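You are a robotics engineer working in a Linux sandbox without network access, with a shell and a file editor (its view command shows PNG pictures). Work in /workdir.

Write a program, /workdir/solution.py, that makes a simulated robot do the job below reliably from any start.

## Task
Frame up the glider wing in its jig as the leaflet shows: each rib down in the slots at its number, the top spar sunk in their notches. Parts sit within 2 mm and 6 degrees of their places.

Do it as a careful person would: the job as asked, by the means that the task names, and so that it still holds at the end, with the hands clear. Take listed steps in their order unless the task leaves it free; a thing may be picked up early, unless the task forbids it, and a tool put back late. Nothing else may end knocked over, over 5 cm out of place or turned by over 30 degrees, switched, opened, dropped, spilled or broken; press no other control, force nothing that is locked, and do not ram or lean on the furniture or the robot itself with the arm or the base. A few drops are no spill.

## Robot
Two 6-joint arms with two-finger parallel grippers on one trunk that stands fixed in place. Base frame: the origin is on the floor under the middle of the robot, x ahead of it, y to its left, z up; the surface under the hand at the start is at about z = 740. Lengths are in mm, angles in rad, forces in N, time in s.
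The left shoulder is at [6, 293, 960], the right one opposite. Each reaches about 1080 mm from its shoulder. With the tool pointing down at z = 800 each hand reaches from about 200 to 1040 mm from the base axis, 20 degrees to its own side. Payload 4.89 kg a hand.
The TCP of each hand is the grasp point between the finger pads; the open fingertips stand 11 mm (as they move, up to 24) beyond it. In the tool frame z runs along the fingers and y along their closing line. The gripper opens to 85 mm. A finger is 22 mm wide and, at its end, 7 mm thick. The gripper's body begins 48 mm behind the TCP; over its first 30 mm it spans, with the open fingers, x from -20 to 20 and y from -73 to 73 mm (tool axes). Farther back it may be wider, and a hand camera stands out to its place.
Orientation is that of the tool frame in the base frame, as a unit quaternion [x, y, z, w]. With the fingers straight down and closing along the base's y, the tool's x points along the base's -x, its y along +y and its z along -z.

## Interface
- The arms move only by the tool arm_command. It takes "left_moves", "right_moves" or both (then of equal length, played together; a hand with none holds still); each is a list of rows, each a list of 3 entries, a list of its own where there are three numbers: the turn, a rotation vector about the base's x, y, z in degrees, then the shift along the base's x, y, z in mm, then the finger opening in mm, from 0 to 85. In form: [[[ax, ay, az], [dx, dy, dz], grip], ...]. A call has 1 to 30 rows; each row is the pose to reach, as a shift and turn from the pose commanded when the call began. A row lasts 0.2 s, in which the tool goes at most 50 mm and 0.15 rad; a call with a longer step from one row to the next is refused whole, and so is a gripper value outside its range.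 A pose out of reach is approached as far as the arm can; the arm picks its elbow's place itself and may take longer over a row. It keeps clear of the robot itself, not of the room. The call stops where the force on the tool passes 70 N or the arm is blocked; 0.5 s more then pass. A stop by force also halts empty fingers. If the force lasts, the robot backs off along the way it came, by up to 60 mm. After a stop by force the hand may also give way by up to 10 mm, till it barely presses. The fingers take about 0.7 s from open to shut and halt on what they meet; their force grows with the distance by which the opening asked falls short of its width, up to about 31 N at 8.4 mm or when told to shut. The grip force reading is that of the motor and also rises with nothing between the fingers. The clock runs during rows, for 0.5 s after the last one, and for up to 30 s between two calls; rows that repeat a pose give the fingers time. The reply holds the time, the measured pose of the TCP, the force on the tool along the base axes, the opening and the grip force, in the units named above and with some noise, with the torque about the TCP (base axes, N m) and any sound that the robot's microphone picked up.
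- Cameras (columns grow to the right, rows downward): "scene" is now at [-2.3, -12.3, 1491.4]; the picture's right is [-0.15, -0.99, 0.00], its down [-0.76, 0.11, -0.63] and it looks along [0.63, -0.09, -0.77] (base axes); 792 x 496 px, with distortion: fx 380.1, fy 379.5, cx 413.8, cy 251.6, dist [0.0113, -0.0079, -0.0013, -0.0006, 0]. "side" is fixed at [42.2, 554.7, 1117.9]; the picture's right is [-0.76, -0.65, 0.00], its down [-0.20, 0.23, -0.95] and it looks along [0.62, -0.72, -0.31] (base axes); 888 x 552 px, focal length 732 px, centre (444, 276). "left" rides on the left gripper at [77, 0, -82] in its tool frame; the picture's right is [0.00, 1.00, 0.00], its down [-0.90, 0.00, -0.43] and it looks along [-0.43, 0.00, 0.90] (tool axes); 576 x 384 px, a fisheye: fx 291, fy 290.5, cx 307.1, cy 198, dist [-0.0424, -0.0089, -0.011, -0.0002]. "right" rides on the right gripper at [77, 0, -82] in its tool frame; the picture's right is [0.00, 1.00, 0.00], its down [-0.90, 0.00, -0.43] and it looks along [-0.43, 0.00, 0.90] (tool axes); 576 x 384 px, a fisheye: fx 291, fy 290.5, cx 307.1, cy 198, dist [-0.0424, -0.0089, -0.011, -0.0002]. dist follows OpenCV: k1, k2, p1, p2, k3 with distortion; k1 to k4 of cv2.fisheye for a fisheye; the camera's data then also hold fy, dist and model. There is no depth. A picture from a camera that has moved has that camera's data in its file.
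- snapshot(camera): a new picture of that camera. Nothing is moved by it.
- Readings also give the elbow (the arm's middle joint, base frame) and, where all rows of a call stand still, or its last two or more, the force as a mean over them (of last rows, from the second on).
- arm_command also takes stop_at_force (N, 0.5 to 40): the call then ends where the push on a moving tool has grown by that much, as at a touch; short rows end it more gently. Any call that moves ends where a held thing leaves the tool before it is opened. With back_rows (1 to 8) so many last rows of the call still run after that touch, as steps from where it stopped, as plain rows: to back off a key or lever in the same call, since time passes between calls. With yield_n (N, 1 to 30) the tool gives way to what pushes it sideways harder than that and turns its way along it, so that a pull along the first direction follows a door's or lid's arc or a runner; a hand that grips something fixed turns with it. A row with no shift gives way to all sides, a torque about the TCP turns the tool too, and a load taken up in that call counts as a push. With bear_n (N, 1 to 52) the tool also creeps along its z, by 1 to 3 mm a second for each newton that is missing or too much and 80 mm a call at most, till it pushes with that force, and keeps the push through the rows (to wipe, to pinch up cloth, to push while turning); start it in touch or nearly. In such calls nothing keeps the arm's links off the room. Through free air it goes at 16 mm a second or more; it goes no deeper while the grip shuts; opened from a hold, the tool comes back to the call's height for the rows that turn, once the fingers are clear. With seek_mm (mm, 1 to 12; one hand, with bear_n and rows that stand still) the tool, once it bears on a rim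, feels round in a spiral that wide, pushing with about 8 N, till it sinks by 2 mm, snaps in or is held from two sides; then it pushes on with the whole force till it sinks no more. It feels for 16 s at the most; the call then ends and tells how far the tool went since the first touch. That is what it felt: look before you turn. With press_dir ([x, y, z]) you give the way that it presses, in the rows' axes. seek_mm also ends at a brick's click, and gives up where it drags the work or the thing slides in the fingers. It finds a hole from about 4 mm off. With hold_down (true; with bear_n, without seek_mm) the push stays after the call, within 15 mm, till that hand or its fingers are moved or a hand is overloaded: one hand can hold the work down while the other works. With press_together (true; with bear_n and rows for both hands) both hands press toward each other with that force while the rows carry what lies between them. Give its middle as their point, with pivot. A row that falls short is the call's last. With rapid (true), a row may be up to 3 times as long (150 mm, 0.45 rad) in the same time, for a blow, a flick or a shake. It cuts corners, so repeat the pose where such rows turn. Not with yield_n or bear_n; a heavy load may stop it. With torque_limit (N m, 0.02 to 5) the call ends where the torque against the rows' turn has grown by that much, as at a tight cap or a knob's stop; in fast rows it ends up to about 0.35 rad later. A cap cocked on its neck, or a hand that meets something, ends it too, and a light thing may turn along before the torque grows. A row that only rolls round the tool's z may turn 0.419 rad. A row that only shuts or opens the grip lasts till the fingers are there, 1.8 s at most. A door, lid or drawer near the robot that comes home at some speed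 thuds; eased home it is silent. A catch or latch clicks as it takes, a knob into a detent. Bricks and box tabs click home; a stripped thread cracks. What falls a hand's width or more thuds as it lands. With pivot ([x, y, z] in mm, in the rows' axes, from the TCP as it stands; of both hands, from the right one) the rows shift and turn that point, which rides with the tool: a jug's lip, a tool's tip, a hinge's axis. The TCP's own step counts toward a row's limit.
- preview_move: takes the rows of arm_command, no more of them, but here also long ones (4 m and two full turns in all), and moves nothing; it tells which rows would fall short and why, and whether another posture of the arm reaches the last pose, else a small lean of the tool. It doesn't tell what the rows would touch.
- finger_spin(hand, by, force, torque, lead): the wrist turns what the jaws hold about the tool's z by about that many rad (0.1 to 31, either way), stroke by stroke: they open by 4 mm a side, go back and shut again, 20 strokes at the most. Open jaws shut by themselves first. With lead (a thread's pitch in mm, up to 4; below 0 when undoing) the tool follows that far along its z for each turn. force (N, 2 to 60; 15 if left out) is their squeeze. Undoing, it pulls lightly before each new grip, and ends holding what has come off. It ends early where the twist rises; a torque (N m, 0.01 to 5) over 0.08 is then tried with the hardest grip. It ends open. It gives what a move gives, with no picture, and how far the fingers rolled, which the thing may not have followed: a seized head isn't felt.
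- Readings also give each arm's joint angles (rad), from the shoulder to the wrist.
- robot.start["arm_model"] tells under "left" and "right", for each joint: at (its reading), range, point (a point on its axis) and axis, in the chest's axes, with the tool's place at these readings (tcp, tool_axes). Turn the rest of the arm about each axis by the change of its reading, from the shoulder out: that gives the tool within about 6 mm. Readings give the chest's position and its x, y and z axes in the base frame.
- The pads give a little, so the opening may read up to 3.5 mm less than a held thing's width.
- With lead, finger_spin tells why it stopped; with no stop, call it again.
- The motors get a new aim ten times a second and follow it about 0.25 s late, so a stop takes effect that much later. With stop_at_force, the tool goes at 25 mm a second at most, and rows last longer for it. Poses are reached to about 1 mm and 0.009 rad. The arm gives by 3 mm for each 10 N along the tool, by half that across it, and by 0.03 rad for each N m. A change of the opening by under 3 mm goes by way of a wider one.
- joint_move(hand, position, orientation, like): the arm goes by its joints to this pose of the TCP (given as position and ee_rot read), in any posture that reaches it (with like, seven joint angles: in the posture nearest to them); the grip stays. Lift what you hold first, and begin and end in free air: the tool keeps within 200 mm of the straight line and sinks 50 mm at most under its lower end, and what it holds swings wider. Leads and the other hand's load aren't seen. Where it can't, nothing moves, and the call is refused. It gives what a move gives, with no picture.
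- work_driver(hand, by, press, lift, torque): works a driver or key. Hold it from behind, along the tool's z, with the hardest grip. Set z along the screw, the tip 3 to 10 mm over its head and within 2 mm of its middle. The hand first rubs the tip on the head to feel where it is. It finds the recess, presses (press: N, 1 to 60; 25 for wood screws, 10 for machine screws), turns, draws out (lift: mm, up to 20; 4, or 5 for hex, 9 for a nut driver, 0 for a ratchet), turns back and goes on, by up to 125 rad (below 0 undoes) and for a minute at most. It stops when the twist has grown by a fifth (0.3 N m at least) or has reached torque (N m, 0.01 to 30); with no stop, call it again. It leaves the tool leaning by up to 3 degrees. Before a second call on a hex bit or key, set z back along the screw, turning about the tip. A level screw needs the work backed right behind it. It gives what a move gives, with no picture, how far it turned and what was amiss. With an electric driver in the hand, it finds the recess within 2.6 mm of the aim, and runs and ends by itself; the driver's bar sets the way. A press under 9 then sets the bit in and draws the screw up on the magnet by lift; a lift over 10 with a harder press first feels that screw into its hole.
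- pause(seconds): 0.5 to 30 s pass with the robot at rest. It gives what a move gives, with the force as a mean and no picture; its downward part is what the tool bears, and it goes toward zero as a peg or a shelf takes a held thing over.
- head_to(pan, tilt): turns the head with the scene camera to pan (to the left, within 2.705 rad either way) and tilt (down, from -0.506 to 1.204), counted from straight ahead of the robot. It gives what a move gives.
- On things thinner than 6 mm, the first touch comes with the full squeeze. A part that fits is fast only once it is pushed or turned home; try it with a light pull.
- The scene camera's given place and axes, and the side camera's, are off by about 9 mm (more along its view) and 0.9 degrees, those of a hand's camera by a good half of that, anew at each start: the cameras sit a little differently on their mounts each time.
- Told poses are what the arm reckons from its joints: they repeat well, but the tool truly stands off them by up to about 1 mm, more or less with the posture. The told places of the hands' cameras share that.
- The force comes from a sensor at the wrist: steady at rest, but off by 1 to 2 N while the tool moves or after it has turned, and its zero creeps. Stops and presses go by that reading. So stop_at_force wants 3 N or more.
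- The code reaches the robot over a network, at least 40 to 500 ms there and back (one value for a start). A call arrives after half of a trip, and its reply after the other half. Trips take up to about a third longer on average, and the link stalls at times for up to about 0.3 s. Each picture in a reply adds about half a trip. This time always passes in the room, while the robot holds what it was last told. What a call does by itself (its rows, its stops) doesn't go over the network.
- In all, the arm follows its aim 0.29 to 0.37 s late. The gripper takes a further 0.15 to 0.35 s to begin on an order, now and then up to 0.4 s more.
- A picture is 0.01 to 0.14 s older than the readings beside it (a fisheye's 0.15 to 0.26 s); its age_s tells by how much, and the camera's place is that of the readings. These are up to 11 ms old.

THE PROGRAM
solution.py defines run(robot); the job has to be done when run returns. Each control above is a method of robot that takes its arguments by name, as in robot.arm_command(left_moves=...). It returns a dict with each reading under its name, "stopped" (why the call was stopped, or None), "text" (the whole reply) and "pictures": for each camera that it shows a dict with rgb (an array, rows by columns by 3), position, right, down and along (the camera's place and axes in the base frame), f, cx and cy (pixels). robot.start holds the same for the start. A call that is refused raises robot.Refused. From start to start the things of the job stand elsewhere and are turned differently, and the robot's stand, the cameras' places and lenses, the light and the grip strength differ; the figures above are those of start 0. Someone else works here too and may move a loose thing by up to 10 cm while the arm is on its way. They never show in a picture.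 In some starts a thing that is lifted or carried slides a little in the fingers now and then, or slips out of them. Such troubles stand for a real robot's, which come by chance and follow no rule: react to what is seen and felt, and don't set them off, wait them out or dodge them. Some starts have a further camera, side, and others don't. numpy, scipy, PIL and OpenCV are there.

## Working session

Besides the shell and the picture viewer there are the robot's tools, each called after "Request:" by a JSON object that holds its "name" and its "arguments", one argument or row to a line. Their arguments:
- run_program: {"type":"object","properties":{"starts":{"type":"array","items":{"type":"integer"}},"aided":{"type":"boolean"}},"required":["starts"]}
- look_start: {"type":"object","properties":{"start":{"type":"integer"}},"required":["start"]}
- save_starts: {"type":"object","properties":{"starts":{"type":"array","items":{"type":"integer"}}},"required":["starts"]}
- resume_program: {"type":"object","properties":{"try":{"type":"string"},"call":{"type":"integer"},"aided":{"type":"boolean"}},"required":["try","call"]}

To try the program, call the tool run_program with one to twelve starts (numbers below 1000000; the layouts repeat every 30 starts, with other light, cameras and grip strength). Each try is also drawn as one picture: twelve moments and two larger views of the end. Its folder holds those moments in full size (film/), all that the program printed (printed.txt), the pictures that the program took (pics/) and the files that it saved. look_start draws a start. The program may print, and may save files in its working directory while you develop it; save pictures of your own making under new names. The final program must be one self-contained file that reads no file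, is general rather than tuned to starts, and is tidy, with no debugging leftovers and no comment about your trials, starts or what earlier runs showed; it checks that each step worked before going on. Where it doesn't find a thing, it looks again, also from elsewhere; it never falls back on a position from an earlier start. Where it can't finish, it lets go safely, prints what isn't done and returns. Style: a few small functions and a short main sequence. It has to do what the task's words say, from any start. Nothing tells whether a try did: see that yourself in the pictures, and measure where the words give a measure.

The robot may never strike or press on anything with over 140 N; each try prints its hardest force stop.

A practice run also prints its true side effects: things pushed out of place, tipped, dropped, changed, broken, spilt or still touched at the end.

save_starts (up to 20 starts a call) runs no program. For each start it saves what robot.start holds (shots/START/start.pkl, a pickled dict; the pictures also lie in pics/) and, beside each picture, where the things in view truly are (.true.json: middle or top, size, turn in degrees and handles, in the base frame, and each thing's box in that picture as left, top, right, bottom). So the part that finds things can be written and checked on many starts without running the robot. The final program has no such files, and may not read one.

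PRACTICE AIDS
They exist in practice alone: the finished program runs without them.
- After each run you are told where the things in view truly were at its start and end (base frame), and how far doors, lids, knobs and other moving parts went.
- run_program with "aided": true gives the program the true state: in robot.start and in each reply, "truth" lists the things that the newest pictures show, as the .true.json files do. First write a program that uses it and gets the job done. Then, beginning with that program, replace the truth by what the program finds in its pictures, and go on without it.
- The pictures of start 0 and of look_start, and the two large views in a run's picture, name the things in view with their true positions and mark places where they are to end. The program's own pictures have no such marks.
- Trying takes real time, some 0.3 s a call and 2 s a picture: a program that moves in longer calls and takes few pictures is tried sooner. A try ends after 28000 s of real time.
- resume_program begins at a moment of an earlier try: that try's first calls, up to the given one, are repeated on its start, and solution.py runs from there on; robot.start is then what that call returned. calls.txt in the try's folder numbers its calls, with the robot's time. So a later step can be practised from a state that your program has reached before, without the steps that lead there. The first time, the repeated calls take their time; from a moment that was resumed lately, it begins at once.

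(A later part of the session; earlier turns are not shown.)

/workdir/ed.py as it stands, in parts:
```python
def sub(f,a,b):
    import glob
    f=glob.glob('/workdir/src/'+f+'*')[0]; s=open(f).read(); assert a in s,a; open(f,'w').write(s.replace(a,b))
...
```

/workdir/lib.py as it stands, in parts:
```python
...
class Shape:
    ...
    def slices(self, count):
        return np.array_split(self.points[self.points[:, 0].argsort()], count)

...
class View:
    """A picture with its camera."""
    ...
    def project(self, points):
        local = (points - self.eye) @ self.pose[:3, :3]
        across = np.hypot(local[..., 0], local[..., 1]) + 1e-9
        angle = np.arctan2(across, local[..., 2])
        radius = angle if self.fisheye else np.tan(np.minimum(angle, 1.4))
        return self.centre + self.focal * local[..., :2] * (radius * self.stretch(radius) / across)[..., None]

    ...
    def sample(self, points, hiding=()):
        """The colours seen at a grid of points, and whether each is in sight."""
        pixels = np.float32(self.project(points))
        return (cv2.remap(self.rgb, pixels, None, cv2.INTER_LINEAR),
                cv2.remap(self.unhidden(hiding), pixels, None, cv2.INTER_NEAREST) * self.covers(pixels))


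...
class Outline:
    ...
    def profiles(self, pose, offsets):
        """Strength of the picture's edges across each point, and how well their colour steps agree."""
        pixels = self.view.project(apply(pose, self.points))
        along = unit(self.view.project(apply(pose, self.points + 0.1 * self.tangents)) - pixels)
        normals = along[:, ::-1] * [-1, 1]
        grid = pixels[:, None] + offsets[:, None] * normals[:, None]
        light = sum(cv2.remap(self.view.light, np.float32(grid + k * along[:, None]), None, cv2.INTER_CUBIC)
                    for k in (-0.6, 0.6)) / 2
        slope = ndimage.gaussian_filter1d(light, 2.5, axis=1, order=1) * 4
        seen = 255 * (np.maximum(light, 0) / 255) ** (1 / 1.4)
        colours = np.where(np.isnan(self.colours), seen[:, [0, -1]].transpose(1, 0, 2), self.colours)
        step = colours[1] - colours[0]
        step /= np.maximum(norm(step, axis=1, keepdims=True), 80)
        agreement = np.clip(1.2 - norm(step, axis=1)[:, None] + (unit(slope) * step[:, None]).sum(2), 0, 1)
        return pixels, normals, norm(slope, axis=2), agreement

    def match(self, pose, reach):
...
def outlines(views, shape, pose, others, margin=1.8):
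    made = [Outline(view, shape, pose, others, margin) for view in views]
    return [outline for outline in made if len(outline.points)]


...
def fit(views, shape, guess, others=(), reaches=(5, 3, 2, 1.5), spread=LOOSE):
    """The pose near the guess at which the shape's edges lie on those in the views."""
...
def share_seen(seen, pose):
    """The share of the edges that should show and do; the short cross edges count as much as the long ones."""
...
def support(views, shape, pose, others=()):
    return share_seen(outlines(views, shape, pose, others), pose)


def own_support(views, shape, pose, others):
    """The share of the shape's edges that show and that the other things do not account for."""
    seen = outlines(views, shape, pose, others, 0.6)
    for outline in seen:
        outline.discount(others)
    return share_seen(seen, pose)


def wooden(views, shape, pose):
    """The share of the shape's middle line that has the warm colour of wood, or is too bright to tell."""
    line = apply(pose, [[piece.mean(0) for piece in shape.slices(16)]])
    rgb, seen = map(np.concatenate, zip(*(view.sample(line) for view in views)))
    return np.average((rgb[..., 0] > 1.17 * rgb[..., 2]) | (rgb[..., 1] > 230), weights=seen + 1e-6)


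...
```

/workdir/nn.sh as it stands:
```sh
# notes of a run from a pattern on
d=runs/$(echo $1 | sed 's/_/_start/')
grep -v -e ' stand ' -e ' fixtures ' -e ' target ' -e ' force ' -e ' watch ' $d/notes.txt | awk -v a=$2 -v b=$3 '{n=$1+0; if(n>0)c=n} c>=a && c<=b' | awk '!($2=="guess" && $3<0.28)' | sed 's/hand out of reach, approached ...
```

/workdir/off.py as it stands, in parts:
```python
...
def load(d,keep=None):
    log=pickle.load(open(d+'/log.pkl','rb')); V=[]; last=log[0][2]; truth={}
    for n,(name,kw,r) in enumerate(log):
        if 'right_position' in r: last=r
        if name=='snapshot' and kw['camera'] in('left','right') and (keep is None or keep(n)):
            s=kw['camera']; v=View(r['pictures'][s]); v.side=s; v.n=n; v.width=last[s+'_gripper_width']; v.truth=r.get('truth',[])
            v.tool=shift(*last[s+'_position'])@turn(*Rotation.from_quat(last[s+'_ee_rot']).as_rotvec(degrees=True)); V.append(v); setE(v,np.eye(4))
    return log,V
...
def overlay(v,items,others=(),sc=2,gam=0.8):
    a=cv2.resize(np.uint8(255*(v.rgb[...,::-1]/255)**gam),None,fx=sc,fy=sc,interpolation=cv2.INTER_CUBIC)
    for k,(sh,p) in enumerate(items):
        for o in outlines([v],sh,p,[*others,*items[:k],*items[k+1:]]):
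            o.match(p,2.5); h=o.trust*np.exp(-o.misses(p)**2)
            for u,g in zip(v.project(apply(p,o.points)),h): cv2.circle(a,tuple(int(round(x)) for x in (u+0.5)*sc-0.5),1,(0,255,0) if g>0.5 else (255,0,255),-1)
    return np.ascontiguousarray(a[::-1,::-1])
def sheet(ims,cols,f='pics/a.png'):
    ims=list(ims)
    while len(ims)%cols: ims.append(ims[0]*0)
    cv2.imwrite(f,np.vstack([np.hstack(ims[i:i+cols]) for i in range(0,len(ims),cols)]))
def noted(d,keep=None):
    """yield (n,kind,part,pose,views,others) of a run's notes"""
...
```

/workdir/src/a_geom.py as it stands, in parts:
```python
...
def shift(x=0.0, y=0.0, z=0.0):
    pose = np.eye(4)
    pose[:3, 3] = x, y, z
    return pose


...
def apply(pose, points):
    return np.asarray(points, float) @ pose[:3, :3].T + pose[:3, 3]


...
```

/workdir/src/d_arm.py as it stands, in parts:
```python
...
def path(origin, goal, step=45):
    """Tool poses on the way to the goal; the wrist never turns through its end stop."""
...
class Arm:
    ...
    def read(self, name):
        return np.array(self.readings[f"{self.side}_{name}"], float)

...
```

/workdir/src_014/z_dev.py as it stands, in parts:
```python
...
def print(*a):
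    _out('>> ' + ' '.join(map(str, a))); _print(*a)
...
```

```bash
cd /workdir && cat t24.py; cat rp.py; cat sh.py; cat off.py; sh nn.sh 017_89 30 135
```

```text
from rp import *
for d in sys.argv[1:]:
    b,V,log=replay(d); del V,log; out=[]
    for n,kind,part,pose,views,others in noted('runs/'+d.replace('_','_start')):
        if kind!='confirm' or not desc(part,0,pose,views).startswith('TRUE'): continue
        b.fixtures=others; s,p=refit(b, part, views, pose, 30)
        out.append(f"{part.name[0]+part.name[-1]}:{s:.2f}/{support(views,part.shape,p,others):.2f}/{wooden(views,part.shape,p):.1f}")
    print(d,*out,flush=True)
from off import *
import lib
def _fmt(x):
    if isinstance(x, np.ndarray): return '[' + ' '.join(f'{v:.1f}' for v in x.ravel()) + ']'
    return f'{x:.2f}' if isinstance(x, (float, np.floating)) else str(x)
lib.note=lambda *a,**k: None
def replay(d,keep=lambda n: False):
    """bench after calibration, and all views with corrected poses"""
    d='runs/'+d.replace('_','_start'); log,V=load(d,lambda n: n<50 or keep(n))
    b=Bench(type('R',(),{'start':log[0][2]}))
    for l in open(d+'/notes.txt'):
        if ' jig ' in l and '[' in l:
            J,E=[from_vector(np.array(x.split(']')[0].split(),float)) for x in l.split('[')[1:3]]
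            arm=b.left if 'left' in l else b.right
            if arm is b.right: b.jig=levelled(J)
            arm.frame,arm.mount_error=b.jig@inv(J),E; n0=int(l.split()[0])
    b.fixtures=[(JIG,b.jig)]
    for v in V:
        arm=getattr(b,v.side); setE(v,arm.mount_error); v.pose=arm.frame@v.pose
    b.first_views=[v for v in V if v.n>n0][:6]
    return b,V,log
def truth_of(views,part):
    key='rib' if part.is_rib else 'spar' if 'spar' in part.name else part.name
    return [t for v in views for t in v.truth if key in t['name']]
def desc(part,score,pose,views):
    c=apply(pose,part.middle); T=truth_of(views,part)
    e=min((c-t['centre'] for t in T),key=norm) if T else np.full(3,999.)
    return f"{'TRUE ' if norm(e)<5 else 'false'} {score:.2f} @{_fmt(c)} h{heading(pose):.0f} r{roll_of(pose):.0f}"+(f" e{_fmt(e)}" if norm(e)<40 else '')
from off import *
ims=[]
for arg in sys.argv[1:]:
    d,ns=arg.split(':'); ns=list(map(int,ns.split(',')))
    for n,kind,part,pose,views,others in noted('runs/'+d.replace('_','_start'),lambda n,ns=list(ns): n in ns):
        if n in ns:
            ns.remove(n)
            for v in views:
                a=crop(v,part,pose,others,(430,340)); cv2.putText(a,f'{d} {n} {kind} {part.name} {support([v],part.shape,pose,others):.2f}',(4,14),0,0.45,(0,0,255),1); ims.append(a)
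sheet(ims,min(4,len(ims)))
import os,pickle,time,glob,sys
src=''.join(open(f).read() for f in sorted(glob.glob('src/[a-y]_*.py')))
if src!=open('lib.py').read(): open('lib.py','w').write(src)
from lib import *
np.set_printoptions(suppress=True,precision=2,linewidth=170)
def load(d,keep=None):
    log=pickle.load(open(d+'/log.pkl','rb')); V=[]; last=log[0][2]; truth={}
    for n,(name,kw,r) in enumerate(log):
        if 'right_position' in r: last=r
        if name=='snapshot' and kw['camera'] in('left','right') and (keep is None or keep(n)):
            s=kw['camera']; v=View(r['pictures'][s]); v.side=s; v.n=n; v.width=last[s+'_gripper_width']; v.truth=r.get('truth',[])
            v.tool=shift(*last[s+'_position'])@turn(*Rotation.from_quat(last[s+'_ee_rot']).as_rotvec(degrees=True)); V.append(v); setE(v,np.eye(4))
    return log,V
MOUNT=shift(77,0,-82); MOUNT[:3,:3]=Rotation.from_matrix(np.c_[[0,1,0],[-.903,0,-.4293],[-.4293,0,.903]]).as_matrix()
def setE(v,E): v.pose=v.told@E; v.hand=gripper_shape(round(v.width)),inv(MOUNT@E)
def overlay(v,items,others=(),sc=2,gam=0.8):
    a=cv2.resize(np.uint8(255*(v.rgb[...,::-1]/255)**gam),None,fx=sc,fy=sc,interpolation=cv2.INTER_CUBIC)
    for k,(sh,p) in enumerate(items):
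        for o in outlines([v],sh,p,[*others,*items[:k],*items[k+1:]]):
            o.match(p,2.5); h=o.trust*np.exp(-o.misses(p)**2)
            for u,g in zip(v.project(apply(p,o.points)),h): cv2.circle(a,tuple(int(round(x)) for x in (u+0.5)*sc-0.5),1,(0,255,0) if g>0.5 else (255,0,255),-1)
    return np.ascontiguousarray(a[::-1,::-1])
def sheet(ims,cols,f='pics/a.png'):
    ims=list(ims)
    while len(ims)%cols: ims.append(ims[0]*0)
    cv2.imwrite(f,np.vstack([np.hstack(ims[i:i+cols]) for i in range(0,len(ims),cols)]))
def noted(d,keep=None):
    """yield (n,kind,part,pose,views,others) of a run's notes"""
    log,V=load(d,keep and (lambda n: any(keep(n+k) for k in range(8)))); P={p.name:p for p in wing_parts()}
    for n,kind,name,pose,vs,parts,fx in pickle.load(open(d+'/notes.pkl','rb')):
        if keep and not keep(n): continue
        views=[]
        for told,p,h in vs:
            v=[v for v in V if v.n<=n and np.allclose(v.told,told)][-1]; v.pose=p; v.hand=v.hand[0],h; views.append(v)
        others=list(zip((JIG,RACK,RESTS,LEAFLET),fx))+[(P[k].shape,p) for k,p in parts if k!=name and p is not None]
        if kind in('watch','seated'): others.append((views[0].hand[0],views[0].pose@views[0].hand[1]))
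        yield n,kind,P[name],pose,views,others
def crop(v,part,pose,others,size=(570,400)):
    u=v.project(apply(pose,part.shape.points)); u=u[v.covers(u)]
    if not len(u): return np.zeros((size[1],size[0],3),np.uint8)
    lo,hi=u.min(0)-25,u.max(0)+25; sc=min(4,*(np.array(size)/(hi-lo)))
    a=overlay(v,[(part.shape,pose)],others,sc=sc)[::-1,::-1]
    return cv2.getRectSubPix(np.ascontiguousarray(a),size,tuple(map(float,((lo+hi)/2*sc).round()+.5)))[::-1,::-1].copy()
36 bottom spar 0.74 @[623.6 168.0 756.7] h178 r-0 err[-1.4 -1.0 1.7] y-2 t0
36 top spar 0.62 @[642.2 105.2 753.3] h15 r-0 err[-1.8 -0.8 2.3] y15 t4
36 trailing edge 0.73 @[623.8 205.7 757.8] h0 r1 err[-2.2 -0.3 1.8] y10 t0
36 leading edge 0.55 @[774.2 -102.6 748.7] h-90 r105 err[4.2 0.4 1.7] y-88 t0
41 rack 
[[0.68 0.26 0.3  0.81 0.27 0.32]
 [0.76 0.29 0.3  0.36 0.27 0.7 ]
 [0.44 0.57 0.26 0.41 0.28 0.75]
 [0.43 0.77 0.21 0.34 0.35 0.41]
 [0.34 0.47 0.31 0.31 0.8  0.36]
 [0.27 0.39 0.8  0.26 0.5  0.28]]
41 rib 1 0.81 @[640.5 -351.7 756.3] h90 r-0 err[-1.5 0.3 1.3] y0 t0
41 rib 2 0.76 @[544.5 -352.3 756.8] h90 r0 err[-1.5 -0.3 1.8] y0 t0
41 rib 3 0.75 @[704.6 -351.5 756.2] h90 r-0 err[-1.4 0.5 1.2] y0 t0
41 rib 4 0.77 @[576.4 -352.0 756.6] h90 r0 err[-1.6 0.0 1.6] y0 t0
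41 rib 5 0.80 @[672.5 -351.8 756.4] h90 r0 err[-1.5 0.2 1.4] y0 t0
41 rib 6 0.80 @[608.4 -352.0 756.6] h90 r-0 err[-1.6 0.0 1.6] y0 t0
45 confirm leading edge 0.48 @[772.7 -102.4 747.2] h91 r148 err[2.7 0.6 0.2] y-88 t0
58 guess 0.54 @[776.1 -102.5 750.3] h90 r50 err[6.1 0.5 3.3] y-88 t0
58 guess 0.44 @[819.2 -129.7 753.2] h-91 r-45 err[49.2 -26.7 6.2] y-88 t0
58 guess 0.42 @[823.6 3.6 751.2] h-91 r-45 err[53.6 106.6 4.2] y-88 t0
63 confirm leading edge 0.81 @[768.9 -102.8 749.5] h-88 r0 err[-1.1 0.2 2.5] y-88 t0
66 pick right 0.22 grip [0.0 0.0 24.9 0.0 -0.0 0.0] 13.10 25 @[766.9 -102.9 749.5] h-87 r0 err[8.9 55.1 2.5] y-87 t0
>> leading edge: it has been moved
71 confirm leading edge 0.09 @[766.5 -59.2 758.0] h92 r-0 err[8.5 98.8 11.0] y-87 t0
84 guess 0.67 @[757.5 -158.2 748.8] h93 r135 err[-0.5 -0.2 1.8] y-87 t0
89 confirm leading edge 0.75 @[756.5 -158.1 749.3] h-87 r-0 err[-1.5 -0.1 2.3] y-87 t0
92 pick right 0.63 grip [0.0 0.0 24.9 0.0 -0.0 0.0] 13.10 25 @[757.2 -158.2 749.3] h-87 r-0 err[-0.8 -0.2 2.3] y-87 t0
95 width 12.90 [-0.5 0.2 -0.4 0.4 0.2 -0.1]
110 seated 0.65 [-0.6 0.3 0.2 -0.0 -0.1 0.1] [0.6 0.4 0.3] @[555.5 -89.4 769.4] h-90 r-0 err[-1.5 -0.4 2.4] y-90 t0
115 confirm bottom spar 0.79 @[624.4 168.1 757.3] h178 r0 err[-0.6 -0.9 2.3] y-2 t0
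117 pick right 0.44 grip [0.0 0.0 21.9 0.0 -0.0 180.0] 6.00 18 @[624.5 168.3 757.3] h178 r0 err[-0.5 -0.7 2.3] y-2 t0
120 width 5.90 [0.7 0.5 -0.5 -0.3 0.1 -0.0]
```

```bash
cd /workdir && cut -c1-170 runs/017_start74/notes.txt | awk '{n=$1+0; if(n>0)c=n} c>=36 && c<=185' | grep -v -e ' rib ' -e '^ \[0' -e ' stand '; echo; cut -c1-170 runs/017_start77/notes.txt | awk '{n=$1+0; if(n>0)c=n} c>=325 && c<=410' | grep -v -e inspected -e ' stand '
```

```text
36 fixtures 0.45 [32.1 -261.7 -8.9 -0.0] [32.2 244.8 -8.2 -0.0] [208.6 36.0 -20.0 -0.1]
36 bottom spar 0.78 @[625.2 172.9 755.3] h0 r0 err[-0.8 1.9 0.3] y0 t0
36 top spar 0.82 @[623.4 125.3 755.7] h177 r-0 err[-0.6 1.3 0.7] y-4 t0
36 trailing edge 0.82 @[625.3 207.6 756.6] h0 r1 err[-0.7 1.6 0.6] y10 t0
36 leading edge 0.59 @[730.9 -43.4 766.6] h72 r-45 err[-2.1 1.6 9.6] y-107 t13
41 rack 
[[0.58 0.28 0.2  0.69 0.28 0.33]
45 confirm leading edge 0.72 @[732.1 -43.6 757.9] h-107 r-12 err[-0.9 1.4 0.9] y-107 t13
47 pick right 0.72 grip [0.0 0.0 24.9 0.0 -0.0 0.0] 13.10 25 @[732.7 -43.9 757.8] h-107 r-12 err[-0.3 1.1 0.8] y-107 t13
50 width 12.80 [-0.5 -0.3 -0.1 -0.1 -0.0 -0.3]
51 target [0.0 0.0 0.0 0.0 0.0 0.0]
55 watch 0.69 home [-0.6 0.3 29.2 -0.1 -0.0 -0.0] slid [-0.1 0.3 0.9 -0.0 -0.2 0.0]
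58 watch 0.67 home [-0.8 0.3 9.8 -0.1 -0.1 -0.1] slid [-0.0 0.0 0.1 0.0 -0.0 -0.0]
59 force [0.0 -0.2 3.1]
61 watch 0.65 home [0.2 0.2 0.3 -0.1 -0.1 -0.1] slid [0.0 -0.0 -0.1 0.0 -0.1 -0.0]
65 seated 0.70 [-0.0 0.1 0.3 -0.0 -0.1 0.1] [0.0 0.3 0.7] @[556.3 -88.1 768.5] h-90 r-0 err[-0.7 1.9 1.5] y-90 t0
70 confirm bottom spar 0.73 @[625.5 172.2 755.6] h0 r-12 err[-0.5 1.2 0.6] y0 t0
72 pick right 0.48 grip [0.0 0.0 21.9 0.0 -0.0 0.0] 6.00 18 @[625.5 172.3 755.5] h0 r-12 err[-0.5 1.3 0.5] y0 t0
75 width 6.00 [-0.4 -0.1 0.2 0.1 -0.4 -0.1]
76 target [0.0 0.0 0.0 0.0 0.0 0.0]
80 watch 0.74 home [-1.0 0.5 27.3 -0.2 0.6 -0.1] slid [-0.1 0.4 0.3 0.0 0.5 -0.0]
83 watch 0.72 home [-0.4 -0.1 7.9 0.2 0.1 -0.1] slid [-0.2 -0.0 0.1 0.0 0.0 0.0]
84 force [-0.5 0.1 2.6]
86 watch 0.55 home [1.7 -0.1 0.2 -0.3 -0.1 0.2] slid [1.3 -0.0 -0.1 0.0 -0.1 -0.1]
90 seated 0.56 [2.1 -0.2 0.1 -0.3 -0.1 0.2] [2.1 0.5 0.3] @[593.5 -90.1 764.0] h-90 r-0 err[-0.5 -0.1 1.0] y-90 t0
96 confirm bottom spar 0.50 @[593.1 -88.4 764.1] h-90 r0 err[-0.9 1.6 1.1] y-90 t0
109 fixtures 0.44 [32.1 -261.9 -9.1 0.0] [32.3 244.7 -8.3 0.0] [208.6 35.9 -19.9 -0.1]
109 guess 0.50 @[593.7 -88.9 763.6] h90 r-0 err[-0.3 1.1 0.6] y-90 t0
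109 guess 0.43 @[594.1 -182.8 768.1] h90 r0 err[0.1 -92.8 5.1] y-90 t0
109 guess 0.25 @[594.8 -4.6 770.5] h90 r45 err[0.8 85.4 7.5] y-90 t0
109 guess 0.18 @[590.6 -167.1 766.5] h84 r0 err[-3.4 -77.1 3.5] y-90 t0
114 confirm bottom spar 0.57 @[593.2 -88.6 763.8] h90 r-0 err[-0.8 1.4 0.8] y-90 t0
118 confirm bottom spar 0.57 @[593.4 -125.0 763.6] h90 r-0 err[-0.6 -35.0 0.6] y-90 t0
122 confirm bottom spar 0.30 @[595.3 -10.4 768.0] h90 r45 err[1.3 79.6 5.0] y-90 t0
124 pick right 0.35 grip [0.0 0.0 24.9 0.0 -0.0 0.0] 6.00 18 @[593.2 -125.0 763.6] h90 r-0 err[-0.8 -35.0 0.6] y-90 t0
127 width 6.00 [0.3 0.3 -0.6 0.1 0.2 -0.2]
128 target [0.0 0.0 0.0 0.0 0.0 0.0]
132 watch 0.68 home [2.8 -0.2 27.0 -0.1 -0.1 0.1] slid [3.1 0.3 0.9 0.0 -0.0 -0.0]
135 watch 0.67 home [2.8 0.3 8.1 -0.1 -0.0 0.1] slid [3.2 -0.0 -0.0 0.0 0.0 -0.0]
138 watch 0.66 home [2.8 -0.0 7.3 -0.1 -0.0 0.1] slid [2.7 0.0 0.2 0.0 0.0 -0.0]
141 watch 0.66 home [2.8 0.2 7.3 -0.1 -0.1 0.1] slid [2.9 0.0 -0.1 0.0 -0.0 -0.0]
144 watch 0.66 home [2.8 -0.2 7.2 0.3 0.3 -0.3] slid [2.9 -0.0 -0.1 0.0 0.0 0.0]
147 watch 0.67 home [2.8 0.0 7.5 -0.1 -0.0 0.0] slid [2.4 0.0 0.1 0.0 -0.0 -0.0]
148 force [-0.5 -1.4 4.1]
150 watch 0.57 home [2.8 -0.2 2.1 -0.1 -1.4 0.1] slid [2.3 -0.0 0.4 0.0 -0.8 0.0]
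153 watch 0.60 home [2.6 -0.3 5.6 -0.1 -0.9 0.0] slid [0.2 -0.0 -0.1 0.0 -0.1 -0.0]
156 watch 0.66 home [2.8 -0.1 7.2 -0.0 0.2 0.0] slid [2.8 0.0 0.0 0.0 0.0 -0.0]
159 watch 0.68 home [2.8 0.1 7.4 -0.1 -0.3 0.1] slid [2.8 0.0 0.0 0.0 0.0 0.0]
162 watch 0.68 home [2.8 0.4 7.3 -0.0 0.2 0.1] slid [3.2 -0.0 0.1 0.0 -0.0 0.0]
165 watch 0.75 home [7.3 -0.7 7.8 -0.0 -0.3 -0.4] slid [6.8 0.0 -0.0 0.0 0.0 0.0]
168 watch 0.71 home [-0.6 0.1 7.3 0.0 0.3 0.1] slid [-0.0 0.0 0.0 0.0 0.0 -0.0]
169 force [0.1 0.2 0.5]
171 watch 0.55 home [0.1 0.4 0.2 -0.0 0.0 -0.0] slid [-0.0 -0.1 -0.1 0.0 -0.1 -0.1]
175 seated 0.53 [0.3 0.4 0.1 0.0 -0.0 0.0] [0.3 0.4 0.2] @[594.0 -88.4 764.0] h-90 r0 err[-0.0 1.6 1.0] y90 t0
180 confirm trailing edge 0.77 @[625.1 207.9 756.5] h0 r1 err[-0.9 1.9 0.5] y10 t0
182 pick right 0.77 grip [0.0 -0.0 20.2 0.0 -0.0 0.0] 19.78 32 @[625.1 207.9 756.5] h0 r1 err[-0.9 1.9 0.5] y10 t0
185 width 19.50 [0.3 0.1 -0.4 0.3 -0.2 0.3]

327 watch 0.62 home [-0.1 0.2 17.1 0.0 0.2 -0.3] slid [0.0 -0.0 0.2 0.0 0.0 -0.0]
328 force [0.4 -0.3 1.5]
330 watch 0.49 home [-1.3 0.6 0.4 -0.1 -0.4 -0.4] slid [-0.8 -0.0 0.2 0.0 -0.3 -0.0]
334 seated 0.62 [-0.7 0.8 0.1 -0.0 -0.0 0.0] [0.7 0.8 0.2] @[652.9 -164.1 772.2] h0 r-0 err[-1.1 -0.1 1.2] y-90 t0
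338 confirm rib 6 0.77 @[659.0 -351.6 755.4] h90 r-0 err[-1.0 0.4 0.4] y0 t0
340 pick right 0.66 grip [6.1 0.0 32.8 0.0 -0.0 0.0] 3.00 15 @[659.4 -351.6 755.4] h90 r-0 err[-0.6 0.4 0.4] y0 t0
343 width 2.90 [0.2 -0.0 -0.3 0.1 0.3 -0.1]
344 target [-0.6 0.5 0.0 0.0 0.0 -0.1]
348 watch 0.66 home [-0.1 0.6 26.8 -0.2 0.0 -0.3] slid [-0.0 0.3 0.3 -0.0 0.2 -0.1]
351 watch 0.61 home [-0.1 0.6 17.2 -0.2 0.1 0.2] slid [0.1 0.0 -0.1 -0.0 0.0 -0.0]
352 force [-0.4 0.2 2.2]
354 watch 0.36 home [-1.6 -0.4 0.1 -0.2 0.2 -0.3] slid [-1.0 -0.1 0.0 0.0 0.1 0.0]
358 seated 0.56 [-1.1 -0.4 0.4 -0.1 0.1 -0.2] [1.1 0.6 0.5] @[648.0 -215.3 772.4] h-0 r-0 err[-2.0 -0.3 1.4] y-90 t0
371 confirm top spar 0.59 @[680.9 123.1 756.7] h1 r0 err[-14.1 0.1 1.7] y1 t0
373 pick right 0.42 grip [0.0 0.0 21.9 0.0 -0.0 0.0] 6.00 18 @[680.9 123.3 756.7] h1 r0 err[-14.1 0.3 1.7] y1 t0
376 width 6.00 [0.5 -0.2 -0.7 0.4 -0.1 -0.1]
377 target [0.0 -0.0 0.0 0.0 0.0 -0.2]
381 watch 0.68 home [3.3 -0.5 26.9 0.0 1.3 -0.3] slid [3.4 0.2 0.3 -0.0 1.4 -0.2]
384 watch 0.63 home [-0.6 0.3 8.6 -0.2 0.4 -0.2] slid [-0.8 -0.0 0.2 0.0 0.0 0.0]
385 force [1.5 0.1 1.0]
387 watch 0.62 home [-0.8 -0.3 -0.1 0.3 -0.0 -0.3] slid [0.1 0.0 -0.2 0.0 -0.0 -0.0]
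390 watch 0.67 home [9.2 -0.1 0.3 -0.4 -0.3 -0.3] slid [9.0 -0.0 0.0 0.0 0.0 -0.0]
393 watch 0.68 home [0.2 0.3 0.5 0.2 0.2 -0.2] slid [-0.6 -0.0 0.1 0.0 0.1 0.0]
397 seated 0.74 [0.2 0.3 -0.0 0.2 -0.1 -0.3] [0.2 0.9 0.2] @[643.2 -90.1 779.5] h-90 r0 err[-0.8 0.9 1.5] y-90 t0
>> cpu 303 calls 408 pics 184
```

```bash
cd /workdir && export OMP_NUM_THREADS=1 && python3 sh.py 017_77:371,387 017_74:118,135,90,96
```

```text
(no output)
```

View /workdir/pics/a.png

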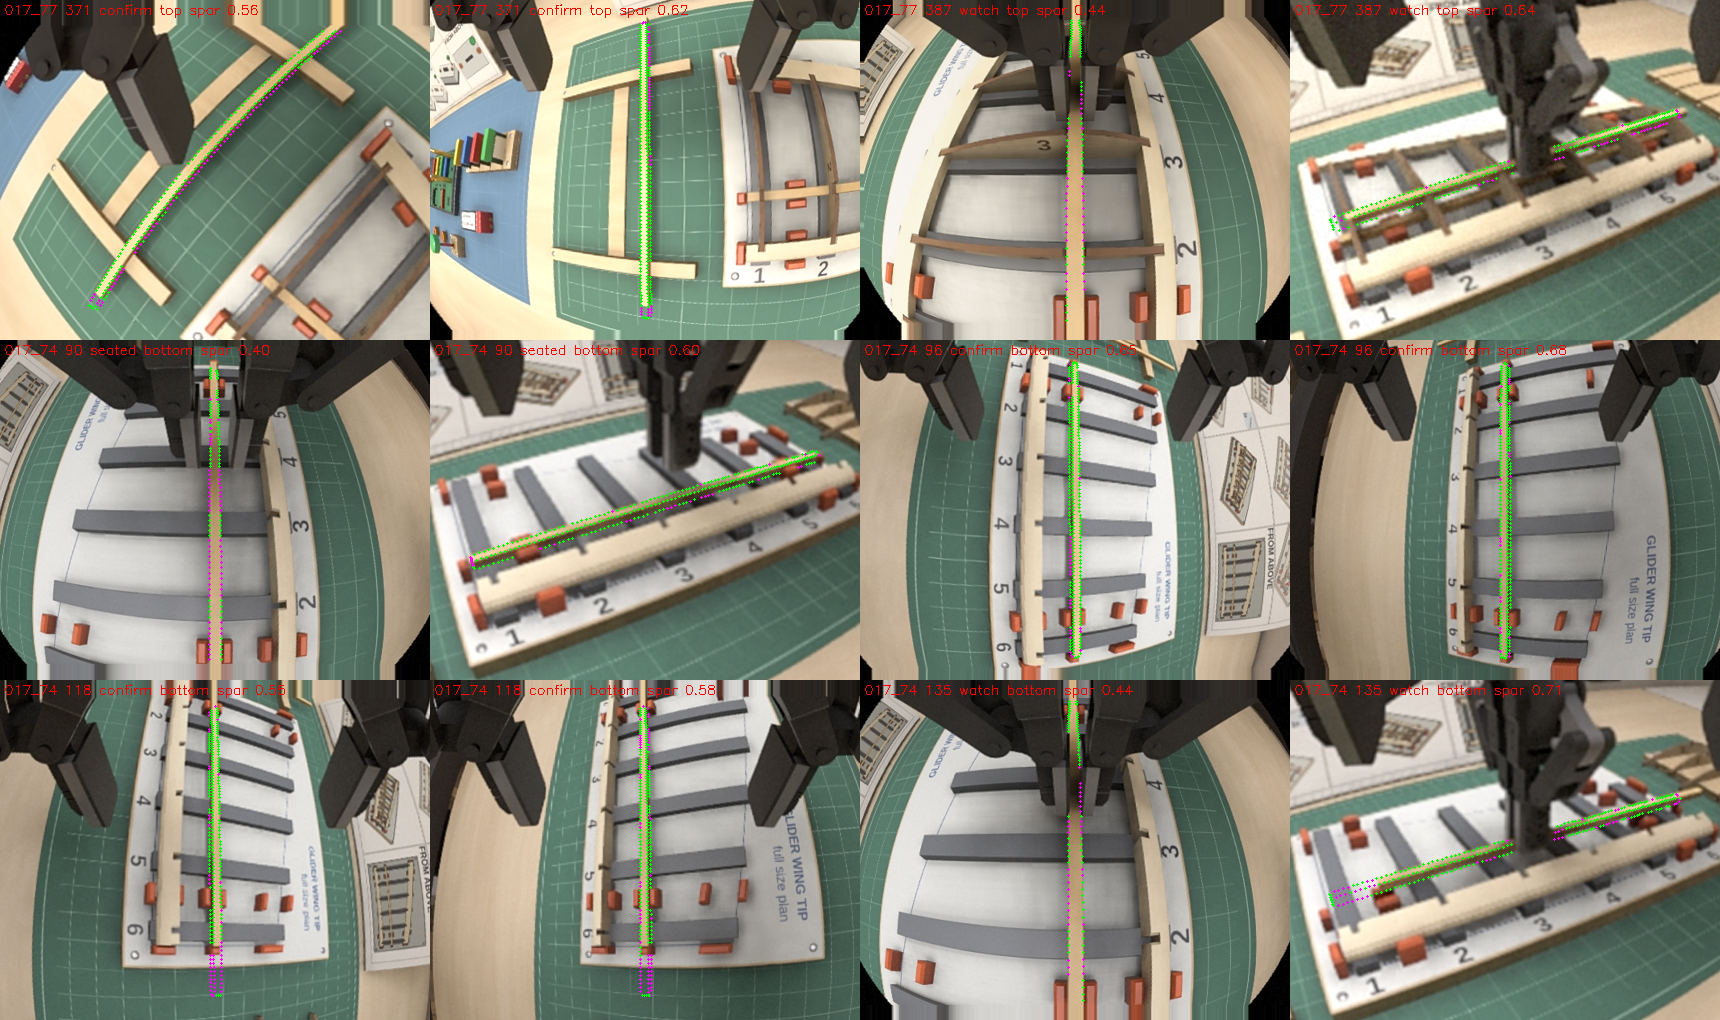

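```bash
cd /workdir && export OMP_NUM_THREADS=1 && python3 - <<'E'
import re
s=open('off.py').read()
s=s.replace("""    log=pickle.load(open(d+'/log.pkl','rb')); V=[]; last=log[0][2]; truth={}
""","""    log=pickle.load(open(d+'/log.pkl','rb')); V=[]; last=log[0][2]; truth={}; G={}
    for l in open(d+'/notes.txt') if os.path.exists(d+'/notes.txt') else []:
        if ' jig ' in l and l.count('[')==3: G[l.split()[2]]=int(l.split()[0]),np.array(l.split('[')[3].split(']')[0].split(),float)/100
""").replace("v=View(r['pictures'][s]);","v=View(r['pictures'][s],G[s][1] if s in G and n>G[s][0] else 1.0);")
open('off.py','w').write(s)
E
cat > t25.py <<'E'
from rp import *
for d in sys.argv[1:]:
    out=[]
    for n,kind,part,pose,views,others in noted('runs/'+d.replace('_','_start'),lambda n:n<400):
        if kind not in('confirm','offered'): continue
        line = apply(pose, [[piece.mean(0) for piece in part.shape.slices(16)]]); c=np.median(np.concatenate([v.sample(line)[0] for v in views]),axis=(0,1))
        print(d,n,kind,part.name,f"{support(views,part.shape,pose,others):.2f} own {own_support(views,part.shape,pose,others):.2f} wood {wooden(views,part.shape,pose):.2f}",c)
E
python3 t25.py 017_27; python3 sh.py 017_27:45,57,93,148
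```

```text
017_27 45 confirm leading edge 0.58 own 0.57 wood 0.88 [198.71 183.19 155.77]
017_27 57 offered leading edge 0.67 own 0.63 wood 0.23 [203.53 199.56 178.04]
017_27 68 confirm leading edge 0.54 own 0.51 wood 0.81 [202.78 190.29 163.77]
017_27 93 offered leading edge 0.61 own 0.58 wood 0.57 [220.23 220.77 202.2 ]
017_27 123 confirm bottom spar 0.71 own 0.70 wood 1.00 [211.25 187.8  137.55]
017_27 148 confirm trailing edge 0.83 own 0.76 wood 0.38 [196.06 191.74 169.52]
017_27 164 confirm trailing edge 0.74 own 0.69 wood 0.47 [191.64 185.1  165.86]
017_27 200 confirm rib 1 0.66 own 0.64 wood 1.00 [62.32 51.7  36.1 ]
017_27 227 confirm rib 2 0.68 own 0.65 wood 1.00 [67.14 58.66 41.8 ]
017_27 251 confirm rib 3 0.76 own 0.75 wood 1.00 [81.95 64.42 43.87]
017_27 275 confirm rib 4 0.68 own 0.66 wood 1.00 [65.76 52.35 36.05]
017_27 302 confirm rib 5 0.66 own 0.63 wood 0.94 [71.4  57.36 39.04]
017_27 326 confirm rib 6 0.72 own 0.68 wood 1.00 [73.12 57.91 37.57]
017_27 359 confirm top spar 0.73 own 0.63 wood 1.00 [203.38 190.98 146.46]
```

View /workdir/pics/a.png

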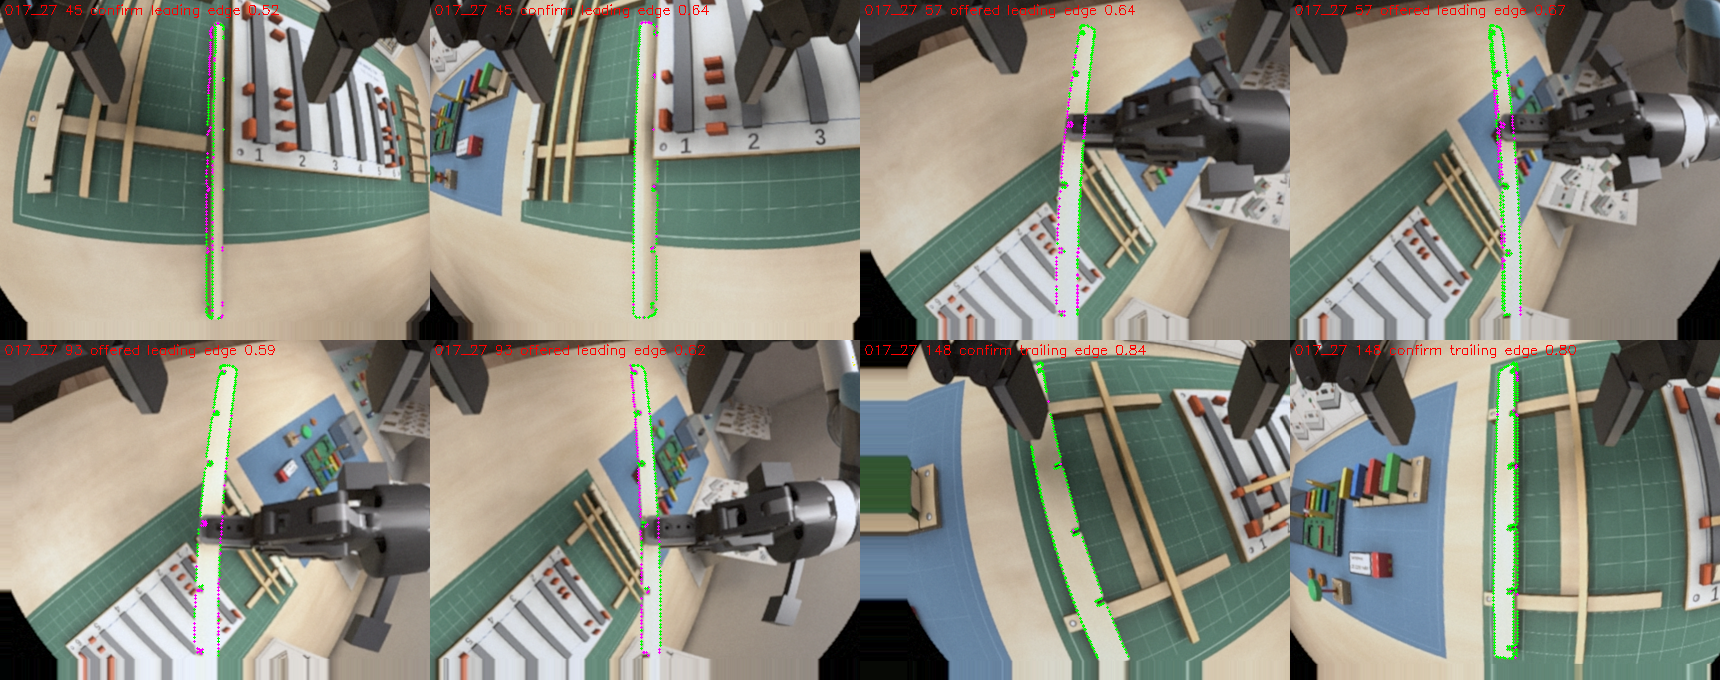

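```bash
cd /workdir && export OMP_NUM_THREADS=1 && cat ed.py; cat > mk26.py <<'E'
from rp import *
os.makedirs('c26',exist_ok=True)
BAD={'017_77':(371,389),'017_74':(112,166),'017_27':(400,9999),'017_89':(40,75)}
for d in sys.argv[1:]:
    out=[]; cnt={}
    for n,kind,part,pose,views,others in noted('runs/'+d.replace('_','_start'),lambda n:n<420):
        a,b=BAD.get(d,(0,0))
        if a<=n<=b or kind not in('confirm','watch'): continue
        k=(kind,part.name); cnt[k]=cnt.get(k,0)+1
        if part.is_rib and (cnt[k]>1 or part.name[-1] not in '16'): continue
        if cnt[k]==2 or cnt[k]>4: continue
        for v in views: v.rgb=np.float16(v.rgb); v.light=None
        out.append((d,n,kind,part,pose,views,others))
    pickle.dump(out,open(f'c26/{d}.pkl','wb')); print(d,len(out))
E
python3 mk26.py 017_21 017_27 017_67 017_68 017_69 017_72 017_74 017_77 017_86 017_89; du -sh c26 runs; df -h . | tail -1
```

```text
def sub(f,a,b):
    import glob
    f=glob.glob('/workdir/src/'+f+'*')[0]; s=open(f).read(); assert a in s,a; open(f,'w').write(s.replace(a,b))
def between(f,a,b,new):
    import glob
    f=glob.glob('/workdir/src/'+f+'*')[0]; s=open(f).read(); i=s.index(a); j=s.index(b,i) if b else len(s); open(f,'w').write(s[:i]+new+s[j:])
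017_21 18
017_27 18
017_67 18
017_68 17
017_69 17
017_72 17
017_74 18
017_77 16
017_86 19
017_89 18
454M	c26
6.6G	runs
/dev/vda        252G  9.0G   73G  11% /
```

```bash
cd /workdir && export OMP_NUM_THREADS=1 && cat > t26.py <<'E'
from rp import *
rng=np.random.default_rng(0)
for d in sys.argv[1:]:
    out=[]
    for d,n,kind,part,pose,views,others in pickle.load(open(f'c26/{d}.pkl','rb')):
        for v in views: v.rgb=np.float32(v.rgb); v.light=255*(v.rgb/255)**1.4
        s0=support(views,part.shape,pose,others)
        seen=outlines(views,part.shape,pose,others); L=int(part.length/2.5)
        xs=np.array([x for x in range(-L,L+1,2) if abs(x)>3]); c=np.array([share_seen(seen,pose@shift(x)) for x in xs])
        top=[(support(views,part.shape,p,others),(inv(pose)@p)[0,3]) for p in (fit(views,part.shape,pose@shift(x),others,(3,2,1.5),(3,.4,2,.02,2,.15)) for x in xs[np.argsort(-c)[:6]])]
        f,x=max([t for t in top if abs(t[1])>2.5],default=(0,0))
        out.append((kind,part.name,n,s0,f,x))
    pickle.dump(out,open(f'c26/{d}.res','wb'))
E
cat > r26.sh <<'E'
export OMP_NUM_THREADS=1; python3 -c "import off"
python3 t26.py 017_21 017_27 017_67 017_68 017_69 & python3 t26.py 017_72 017_74 017_77 017_86 017_89; wait
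python3 - <<'P'
import pickle,glob,numpy as np
R=[(f[4:10],*r) for f in sorted(glob.glob('c26/*.res')) for r in pickle.load(open(f,'rb'))]
for kind in('confirm','watch'):
  for key in('leading','bottom','trail','rib','top'):
    A=[r for r in R if r[1]==kind and key in r[2]]; s=np.array([r[4] for r in A]); m=np.array([r[4]-r[5] for r in A])
    print(f'{kind:8}{key:8} true {s.min():.2f}/{np.median(s):.2f} margin',np.sort(m)[:5].round(2),f'{np.median(m):.2f}',[(A[i][0],A[i][3],round(A[i][6])) for i in np.argsort(m)[:2]])
P
E
time sh r26.sh
```

```text
confirm leading  true 0.25/0.64 margin [-0.05 -0.02  0.02  0.04  0.07] 0.09 [('017_77', 59, -32), ('017_77', 85, 76)]
confirm bottom   true 0.63/0.73 margin [0.11 0.16 0.17 0.17 0.19] 0.20 [('017_21', 101, -13), ('017_68', 78, 4)]
confirm trail    true 0.72/0.80 margin [0.02 0.03 0.05 0.05 0.06] 0.06 [('017_69', 101, -51), ('017_72', 95, -51)]
confirm rib      true 0.64/0.72 margin [0.17 0.2  0.26 0.27 0.27] 0.33 [('017_67', 254, 3), ('017_74', 339, 3)]
confirm top      true 0.56/0.75 margin [-0.    0.14  0.17  0.18  0.18] 0.18 [('017_67', 314, 31), ('017_27', 359, -12)]
watch   leading  true 0.63/0.67 margin [0.07 0.08 0.09 0.09 0.09] 0.12 [('017_86', 55, 50), ('017_67', 55, 50)]
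watch   bottom   true 0.49/0.69 margin [-0.09 -0.09 -0.04 -0.04 -0.04] 0.05 [('017_21', 117, 6), ('017_86', 95, 3)]
watch   trail    true 0.66/0.71 margin [0.04 0.05 0.06 0.06 0.06] 0.10 [('017_21', 136, 51), ('017_72', 105, 51)]
watch   rib      true 0.57/0.65 margin [0.13 0.14 0.15 0.16 0.19] 0.24 [('017_89', 186, -10), ('017_21', 181, -12)]
watch   top      true 0.65/0.70 margin [0.02 0.05 0.05 0.06 0.06] 0.10 [('017_27', 369, 20), ('017_72', 303, 19)]
real	0m55.512s
user	1m48.851s
sys	0m0.533s
```

```bash
cd /workdir && cp -r src src_017 && python3 - <<'E'
from ed import *
sub('c_zfit','''        return pixels, normals, norm(slope, axis=2), agreement
''','''        warmth = ndimage.maximum_filter1d((seen[..., 0] + 5) / (seen[..., 2] + 5), 11, axis=1)
        needed = np.interp(np.fmax(*self.colours[..., 0] / self.colours[..., 2]), (1.3, 1.8), (0.8, 1.16))
        agreement *= np.interp(warmth - needed[:, None], (-0.07, 0.05), (0, 1))
        return pixels, normals, norm(slope, axis=2), agreement
''')
E
sed -i "s/'017_77':(371,389)/'017_77':(371,389)/" mk26.py; sed -i "s/        for v in views: v.rgb=np.float32/        if d=='017_77' and n<100 and kind=='confirm': continue\n        for v in views: v.rgb=np.float32/" t26.py; sh r26.sh;  sh nn.sh 017_77 30 125 | grep -v -e ' rib ' -e '^ \[0'
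```

```text
confirm leading  true 0.53/0.71 margin [0.04 0.07 0.08 0.1  0.1 ] 0.10 [('017_86', 45, -50), ('017_72', 45, -50)]
confirm bottom   true 0.63/0.73 margin [0.14 0.16 0.17 0.18 0.21] 0.22 [('017_27', 123, -41), ('017_68', 78, 4)]
confirm trail    true 0.72/0.80 margin [0.02 0.03 0.05 0.05 0.06] 0.06 [('017_69', 101, -51), ('017_72', 95, -51)]
confirm rib      true 0.66/0.73 margin [0.27 0.28 0.3  0.3  0.3 ] 0.40 [('017_67', 254, 3), ('017_74', 339, 3)]
confirm top      true 0.56/0.75 margin [0.   0.14 0.17 0.18 0.21] 0.21 [('017_67', 314, 31), ('017_86', 320, 92)]
watch   leading  true 0.63/0.67 margin [0.07 0.08 0.1  0.1  0.1 ] 0.12 [('017_86', 55, 50), ('017_67', 55, 50)]
watch   bottom   true 0.44/0.69 margin [-0.19 -0.09 -0.06 -0.06 -0.04] 0.07 [('017_86', 95, 3), ('017_21', 117, 6)]
watch   trail    true 0.66/0.71 margin [0.04 0.05 0.06 0.06 0.06] 0.11 [('017_21', 136, 51), ('017_72', 105, 51)]
watch   rib      true 0.57/0.65 margin [0.16 0.17 0.19 0.2  0.21] 0.25 [('017_89', 186, -10), ('017_21', 181, -12)]
watch   top      true 0.57/0.69 margin [0.01 0.02 0.05 0.05 0.06] 0.09 [('017_69', 319, 3), ('017_27', 369, 20)]
36 bottom spar 0.73 @[676.0 92.3 757.6] h2 r0 err[-1.0 0.3 2.6] y2 t0
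36 top spar 0.56 @[679.4 122.9 757.6] h1 r0 err[-15.6 -0.1 2.6] y1 t0
36 trailing edge 0.76 @[674.5 205.8 758.4] h0 r1 err[-1.5 -0.2 2.4] y10 t0
36 leading edge 0.30 @[832.6 41.8 750.8] h90 r-141 err[146.6 86.8 -8.2] y-3 t0
41 rack 
[[0.62 0.3  0.24 0.81 0.21 0.34]
54 guess 0.30 @[866.9 27.2 747.4] h90 r-45 err[180.9 72.2 -11.6] y-3 t0
54 guess 0.29 @[844.7 4.3 754.2] h-88 r0 err[158.7 49.3 -4.8] y-3 t0
54 guess 0.28 @[839.0 -55.8 762.6] h-86 r0 err[153.0 -10.8 3.6] y-3 t0
59 confirm leading edge 0.11 @[870.4 34.5 744.0] h90 r141 err[184.4 79.5 -15.0] y-3 t0
63 confirm leading edge 0.38 @[846.0 0.7 749.6] h-90 r-90 err[160.0 45.7 -9.4] y-3 t0
67 confirm leading edge 0.25 @[839.7 -37.7 768.9] h95 r-78 err[153.7 7.3 9.9] y-3 t0
80 guess 0.40 @[845.6 7.4 749.1] h90 r-90 err[159.6 52.4 -9.9] y-3 t0
80 guess 0.38 @[845.0 -120.4 750.0] h89 r-90 err[159.0 -75.4 -9.0] y-3 t0
80 guess 0.36 @[840.5 -190.8 754.1] h89 r-90 err[154.5 -145.8 -4.9] y-3 t0
80 guess 0.29 @[838.2 -10.7 755.1] h87 r105 err[152.2 34.3 -3.9] y-3 t0
85 confirm leading edge 0.26 @[845.0 -9.7 751.7] h90 r-0 err[159.0 35.3 -7.3] y-3 t0
89 confirm leading edge 0.28 @[847.4 -51.9 753.8] h90 r-90 err[161.4 -6.9 -5.2] y-3 t0
93 confirm leading edge 0.18 @[843.3 -158.7 754.9] h-93 r0 err[157.3 -113.7 -4.1] y-3 t0
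106 guess 0.77 @[684.4 -44.7 761.4] h-3 r-0 err[-1.6 0.3 2.4] y-3 t0
106 guess 0.31 @[838.6 46.9 751.3] h-89 r-90 err[152.6 91.9 -7.7] y-3 t0
110 confirm leading edge 0.75 @[684.8 -44.4 760.8] h-3 r-0 err[-1.2 0.6 1.8] y-3 t0
112 pick right 0.74 grip [70.0 0.0 24.9 0.0 -0.0 0.0] 13.10 25 @[684.8 -44.0 760.8] h-3 r-0 err[-1.2 1.0 1.8] y-3 t0
115 width 12.80 [1.1 0.1 -0.7 -0.3 0.1 -0.1]
  [118] stopped in row 8 (right hand): touch
125 confirm leading edge 0.69 @[536.0 -128.8 749.0] h-90 r-0 err[-1.0 0.2 2.0] y-90 t0
```

```bash
cd /workdir && export OMP_NUM_THREADS=1 && cat > v26.py <<'E'
from rp import *
ims=[]
for arg in sys.argv[1:]:
    dd,ns=arg.split(':'); ns=list(map(int,ns.split(',')))
    for d,n,kind,part,pose,views,others in pickle.load(open(f'c26/{dd}.pkl','rb')):
        if n not in ns: continue
        for v in views:
            v.rgb=np.float32(v.rgb); v.light=255*(v.rgb/255)**1.4
            a=overlay(v,[(part.shape,pose)],others,sc=6)[::-1,::-1]
            for e in(-1,1):
                u=v.project(apply(pose,part.middle+(e*part.length/2,0,0)))
                c=cv2.getRectSubPix(np.ascontiguousarray(a),(300,220),tuple(map(float,(u*6).round()+.5)))[::-1,::-1].copy()
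                cv2.putText(c,f'{d} {n} {support([v],part.shape,pose,others):.2f}',(4,14),0,0.45,(0,0,255),1); ims.append(c)
sheet(ims,4)
E
python3 v26.py 017_86:95 017_21:117 017_67:314 017_69:319 017_27:369; grep -h -e '^[7-9][0-9] watch' -e '^1[01][0-9] ' runs/017_start86/notes.txt | cut -c1-150; grep -h  -e '^1[012][0-9] ' runs/017_start21/notes.txt | cut -c1-150
```

```text
86 watch 0.67 home [1.1 -0.2 24.9 0.2 0.1 -0.1] slid [0.5 0.4 -1.2 0.0 0.2 0.1]
89 watch 0.67 home [-0.6 0.0 6.7 -0.4 0.1 0.3] slid [-0.6 0.0 -0.4 0.0 0.0 -0.0]
92 watch 0.73 home [-0.7 0.1 7.8 0.2 0.2 -0.1] slid [-0.1 -0.0 0.2 0.0 0.0 0.0]
95 watch 0.50 home [-1.4 -0.2 0.2 0.1 0.2 -0.1] slid [-1.8 -0.0 0.0 0.0 0.0 -0.0]
104 confirm trailing edge 0.74 @[624.9 205.5 758.2] h0 r1 err[-1.1 -0.5 2.2] y10 t0
106 pick right 0.66 grip [0.0 -0.0 20.2 0.0 -0.0 0.0] 19.78 32 @[624.9 206.7 758.2] h0 r1 err[-1.1 0.7 2.2] y10 t0
109 width 19.60 [0.1 0.3 -0.7 0.0 0.0 -0.1]
110 target [-0.0 0.0 0.0 0.0 0.0 0.0]
114 watch 0.69 home [0.6 -0.4 26.3 0.1 -0.4 0.1] slid [0.6 0.4 -0.5 0.0 -0.3 0.1]
117 watch 0.76 home [0.5 -0.3 7.3 0.0 0.2 0.1] slid [0.3 0.0 -0.1 -0.0 0.1 0.0]
118 force [-0.8 -0.3 1.9]
101 confirm bottom spar 0.76 @[724.7 121.1 756.2] h0 r0 err[-1.3 0.1 1.2] y0 t0
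103 pick right 0.44 grip [0.0 0.0 21.9 0.0 -0.0 0.0] 6.00 18 @[724.7 121.1 756.2] h0 r0 err[-1.3 0.1 1.2] y0 t0
106 width 6.00 [0.2 -0.2 -0.7 0.3 -0.1 -0.0]
107 target [0.0 -0.0 0.0 0.0 0.0 0.0]
111 watch 0.75 home [0.3 -0.5 26.0 -0.4 0.1 -0.1] slid [0.1 0.3 -0.1 0.0 -0.0 -0.0]
114 watch 0.71 home [-0.7 -0.3 7.8 0.1 0.2 -0.0] slid [-0.1 0.0 0.1 0.0 0.1 -0.0]
115 force [-0.4 -0.8 2.8]
117 watch 0.47 home [-6.2 -0.1 -0.2 0.1 -0.0 -0.1] slid [-6.6 -0.0 -0.4 0.0 -0.1 -0.0]
121 seated 0.62 [-0.2 0.3 -0.1 0.0 -0.2 0.0] [0.3 0.3 0.5] @[692.7 -139.7 764.2] h-90 r0 err[-1.3 0.3 1.2] y-90 t0
126 confirm trailing edge 0.81 @[724.4 156.1 756.9] h0 r1 err[-1.6 0.1 0.9] y10 t0
128 pick right 0.71 grip [0.0 -0.0 20.2 0.0 -0.0 0.0] 19.78 32 @[724.4 156.0 756.9] h-0 r1 err[-1.6 0.0 0.9] y10 t0
```

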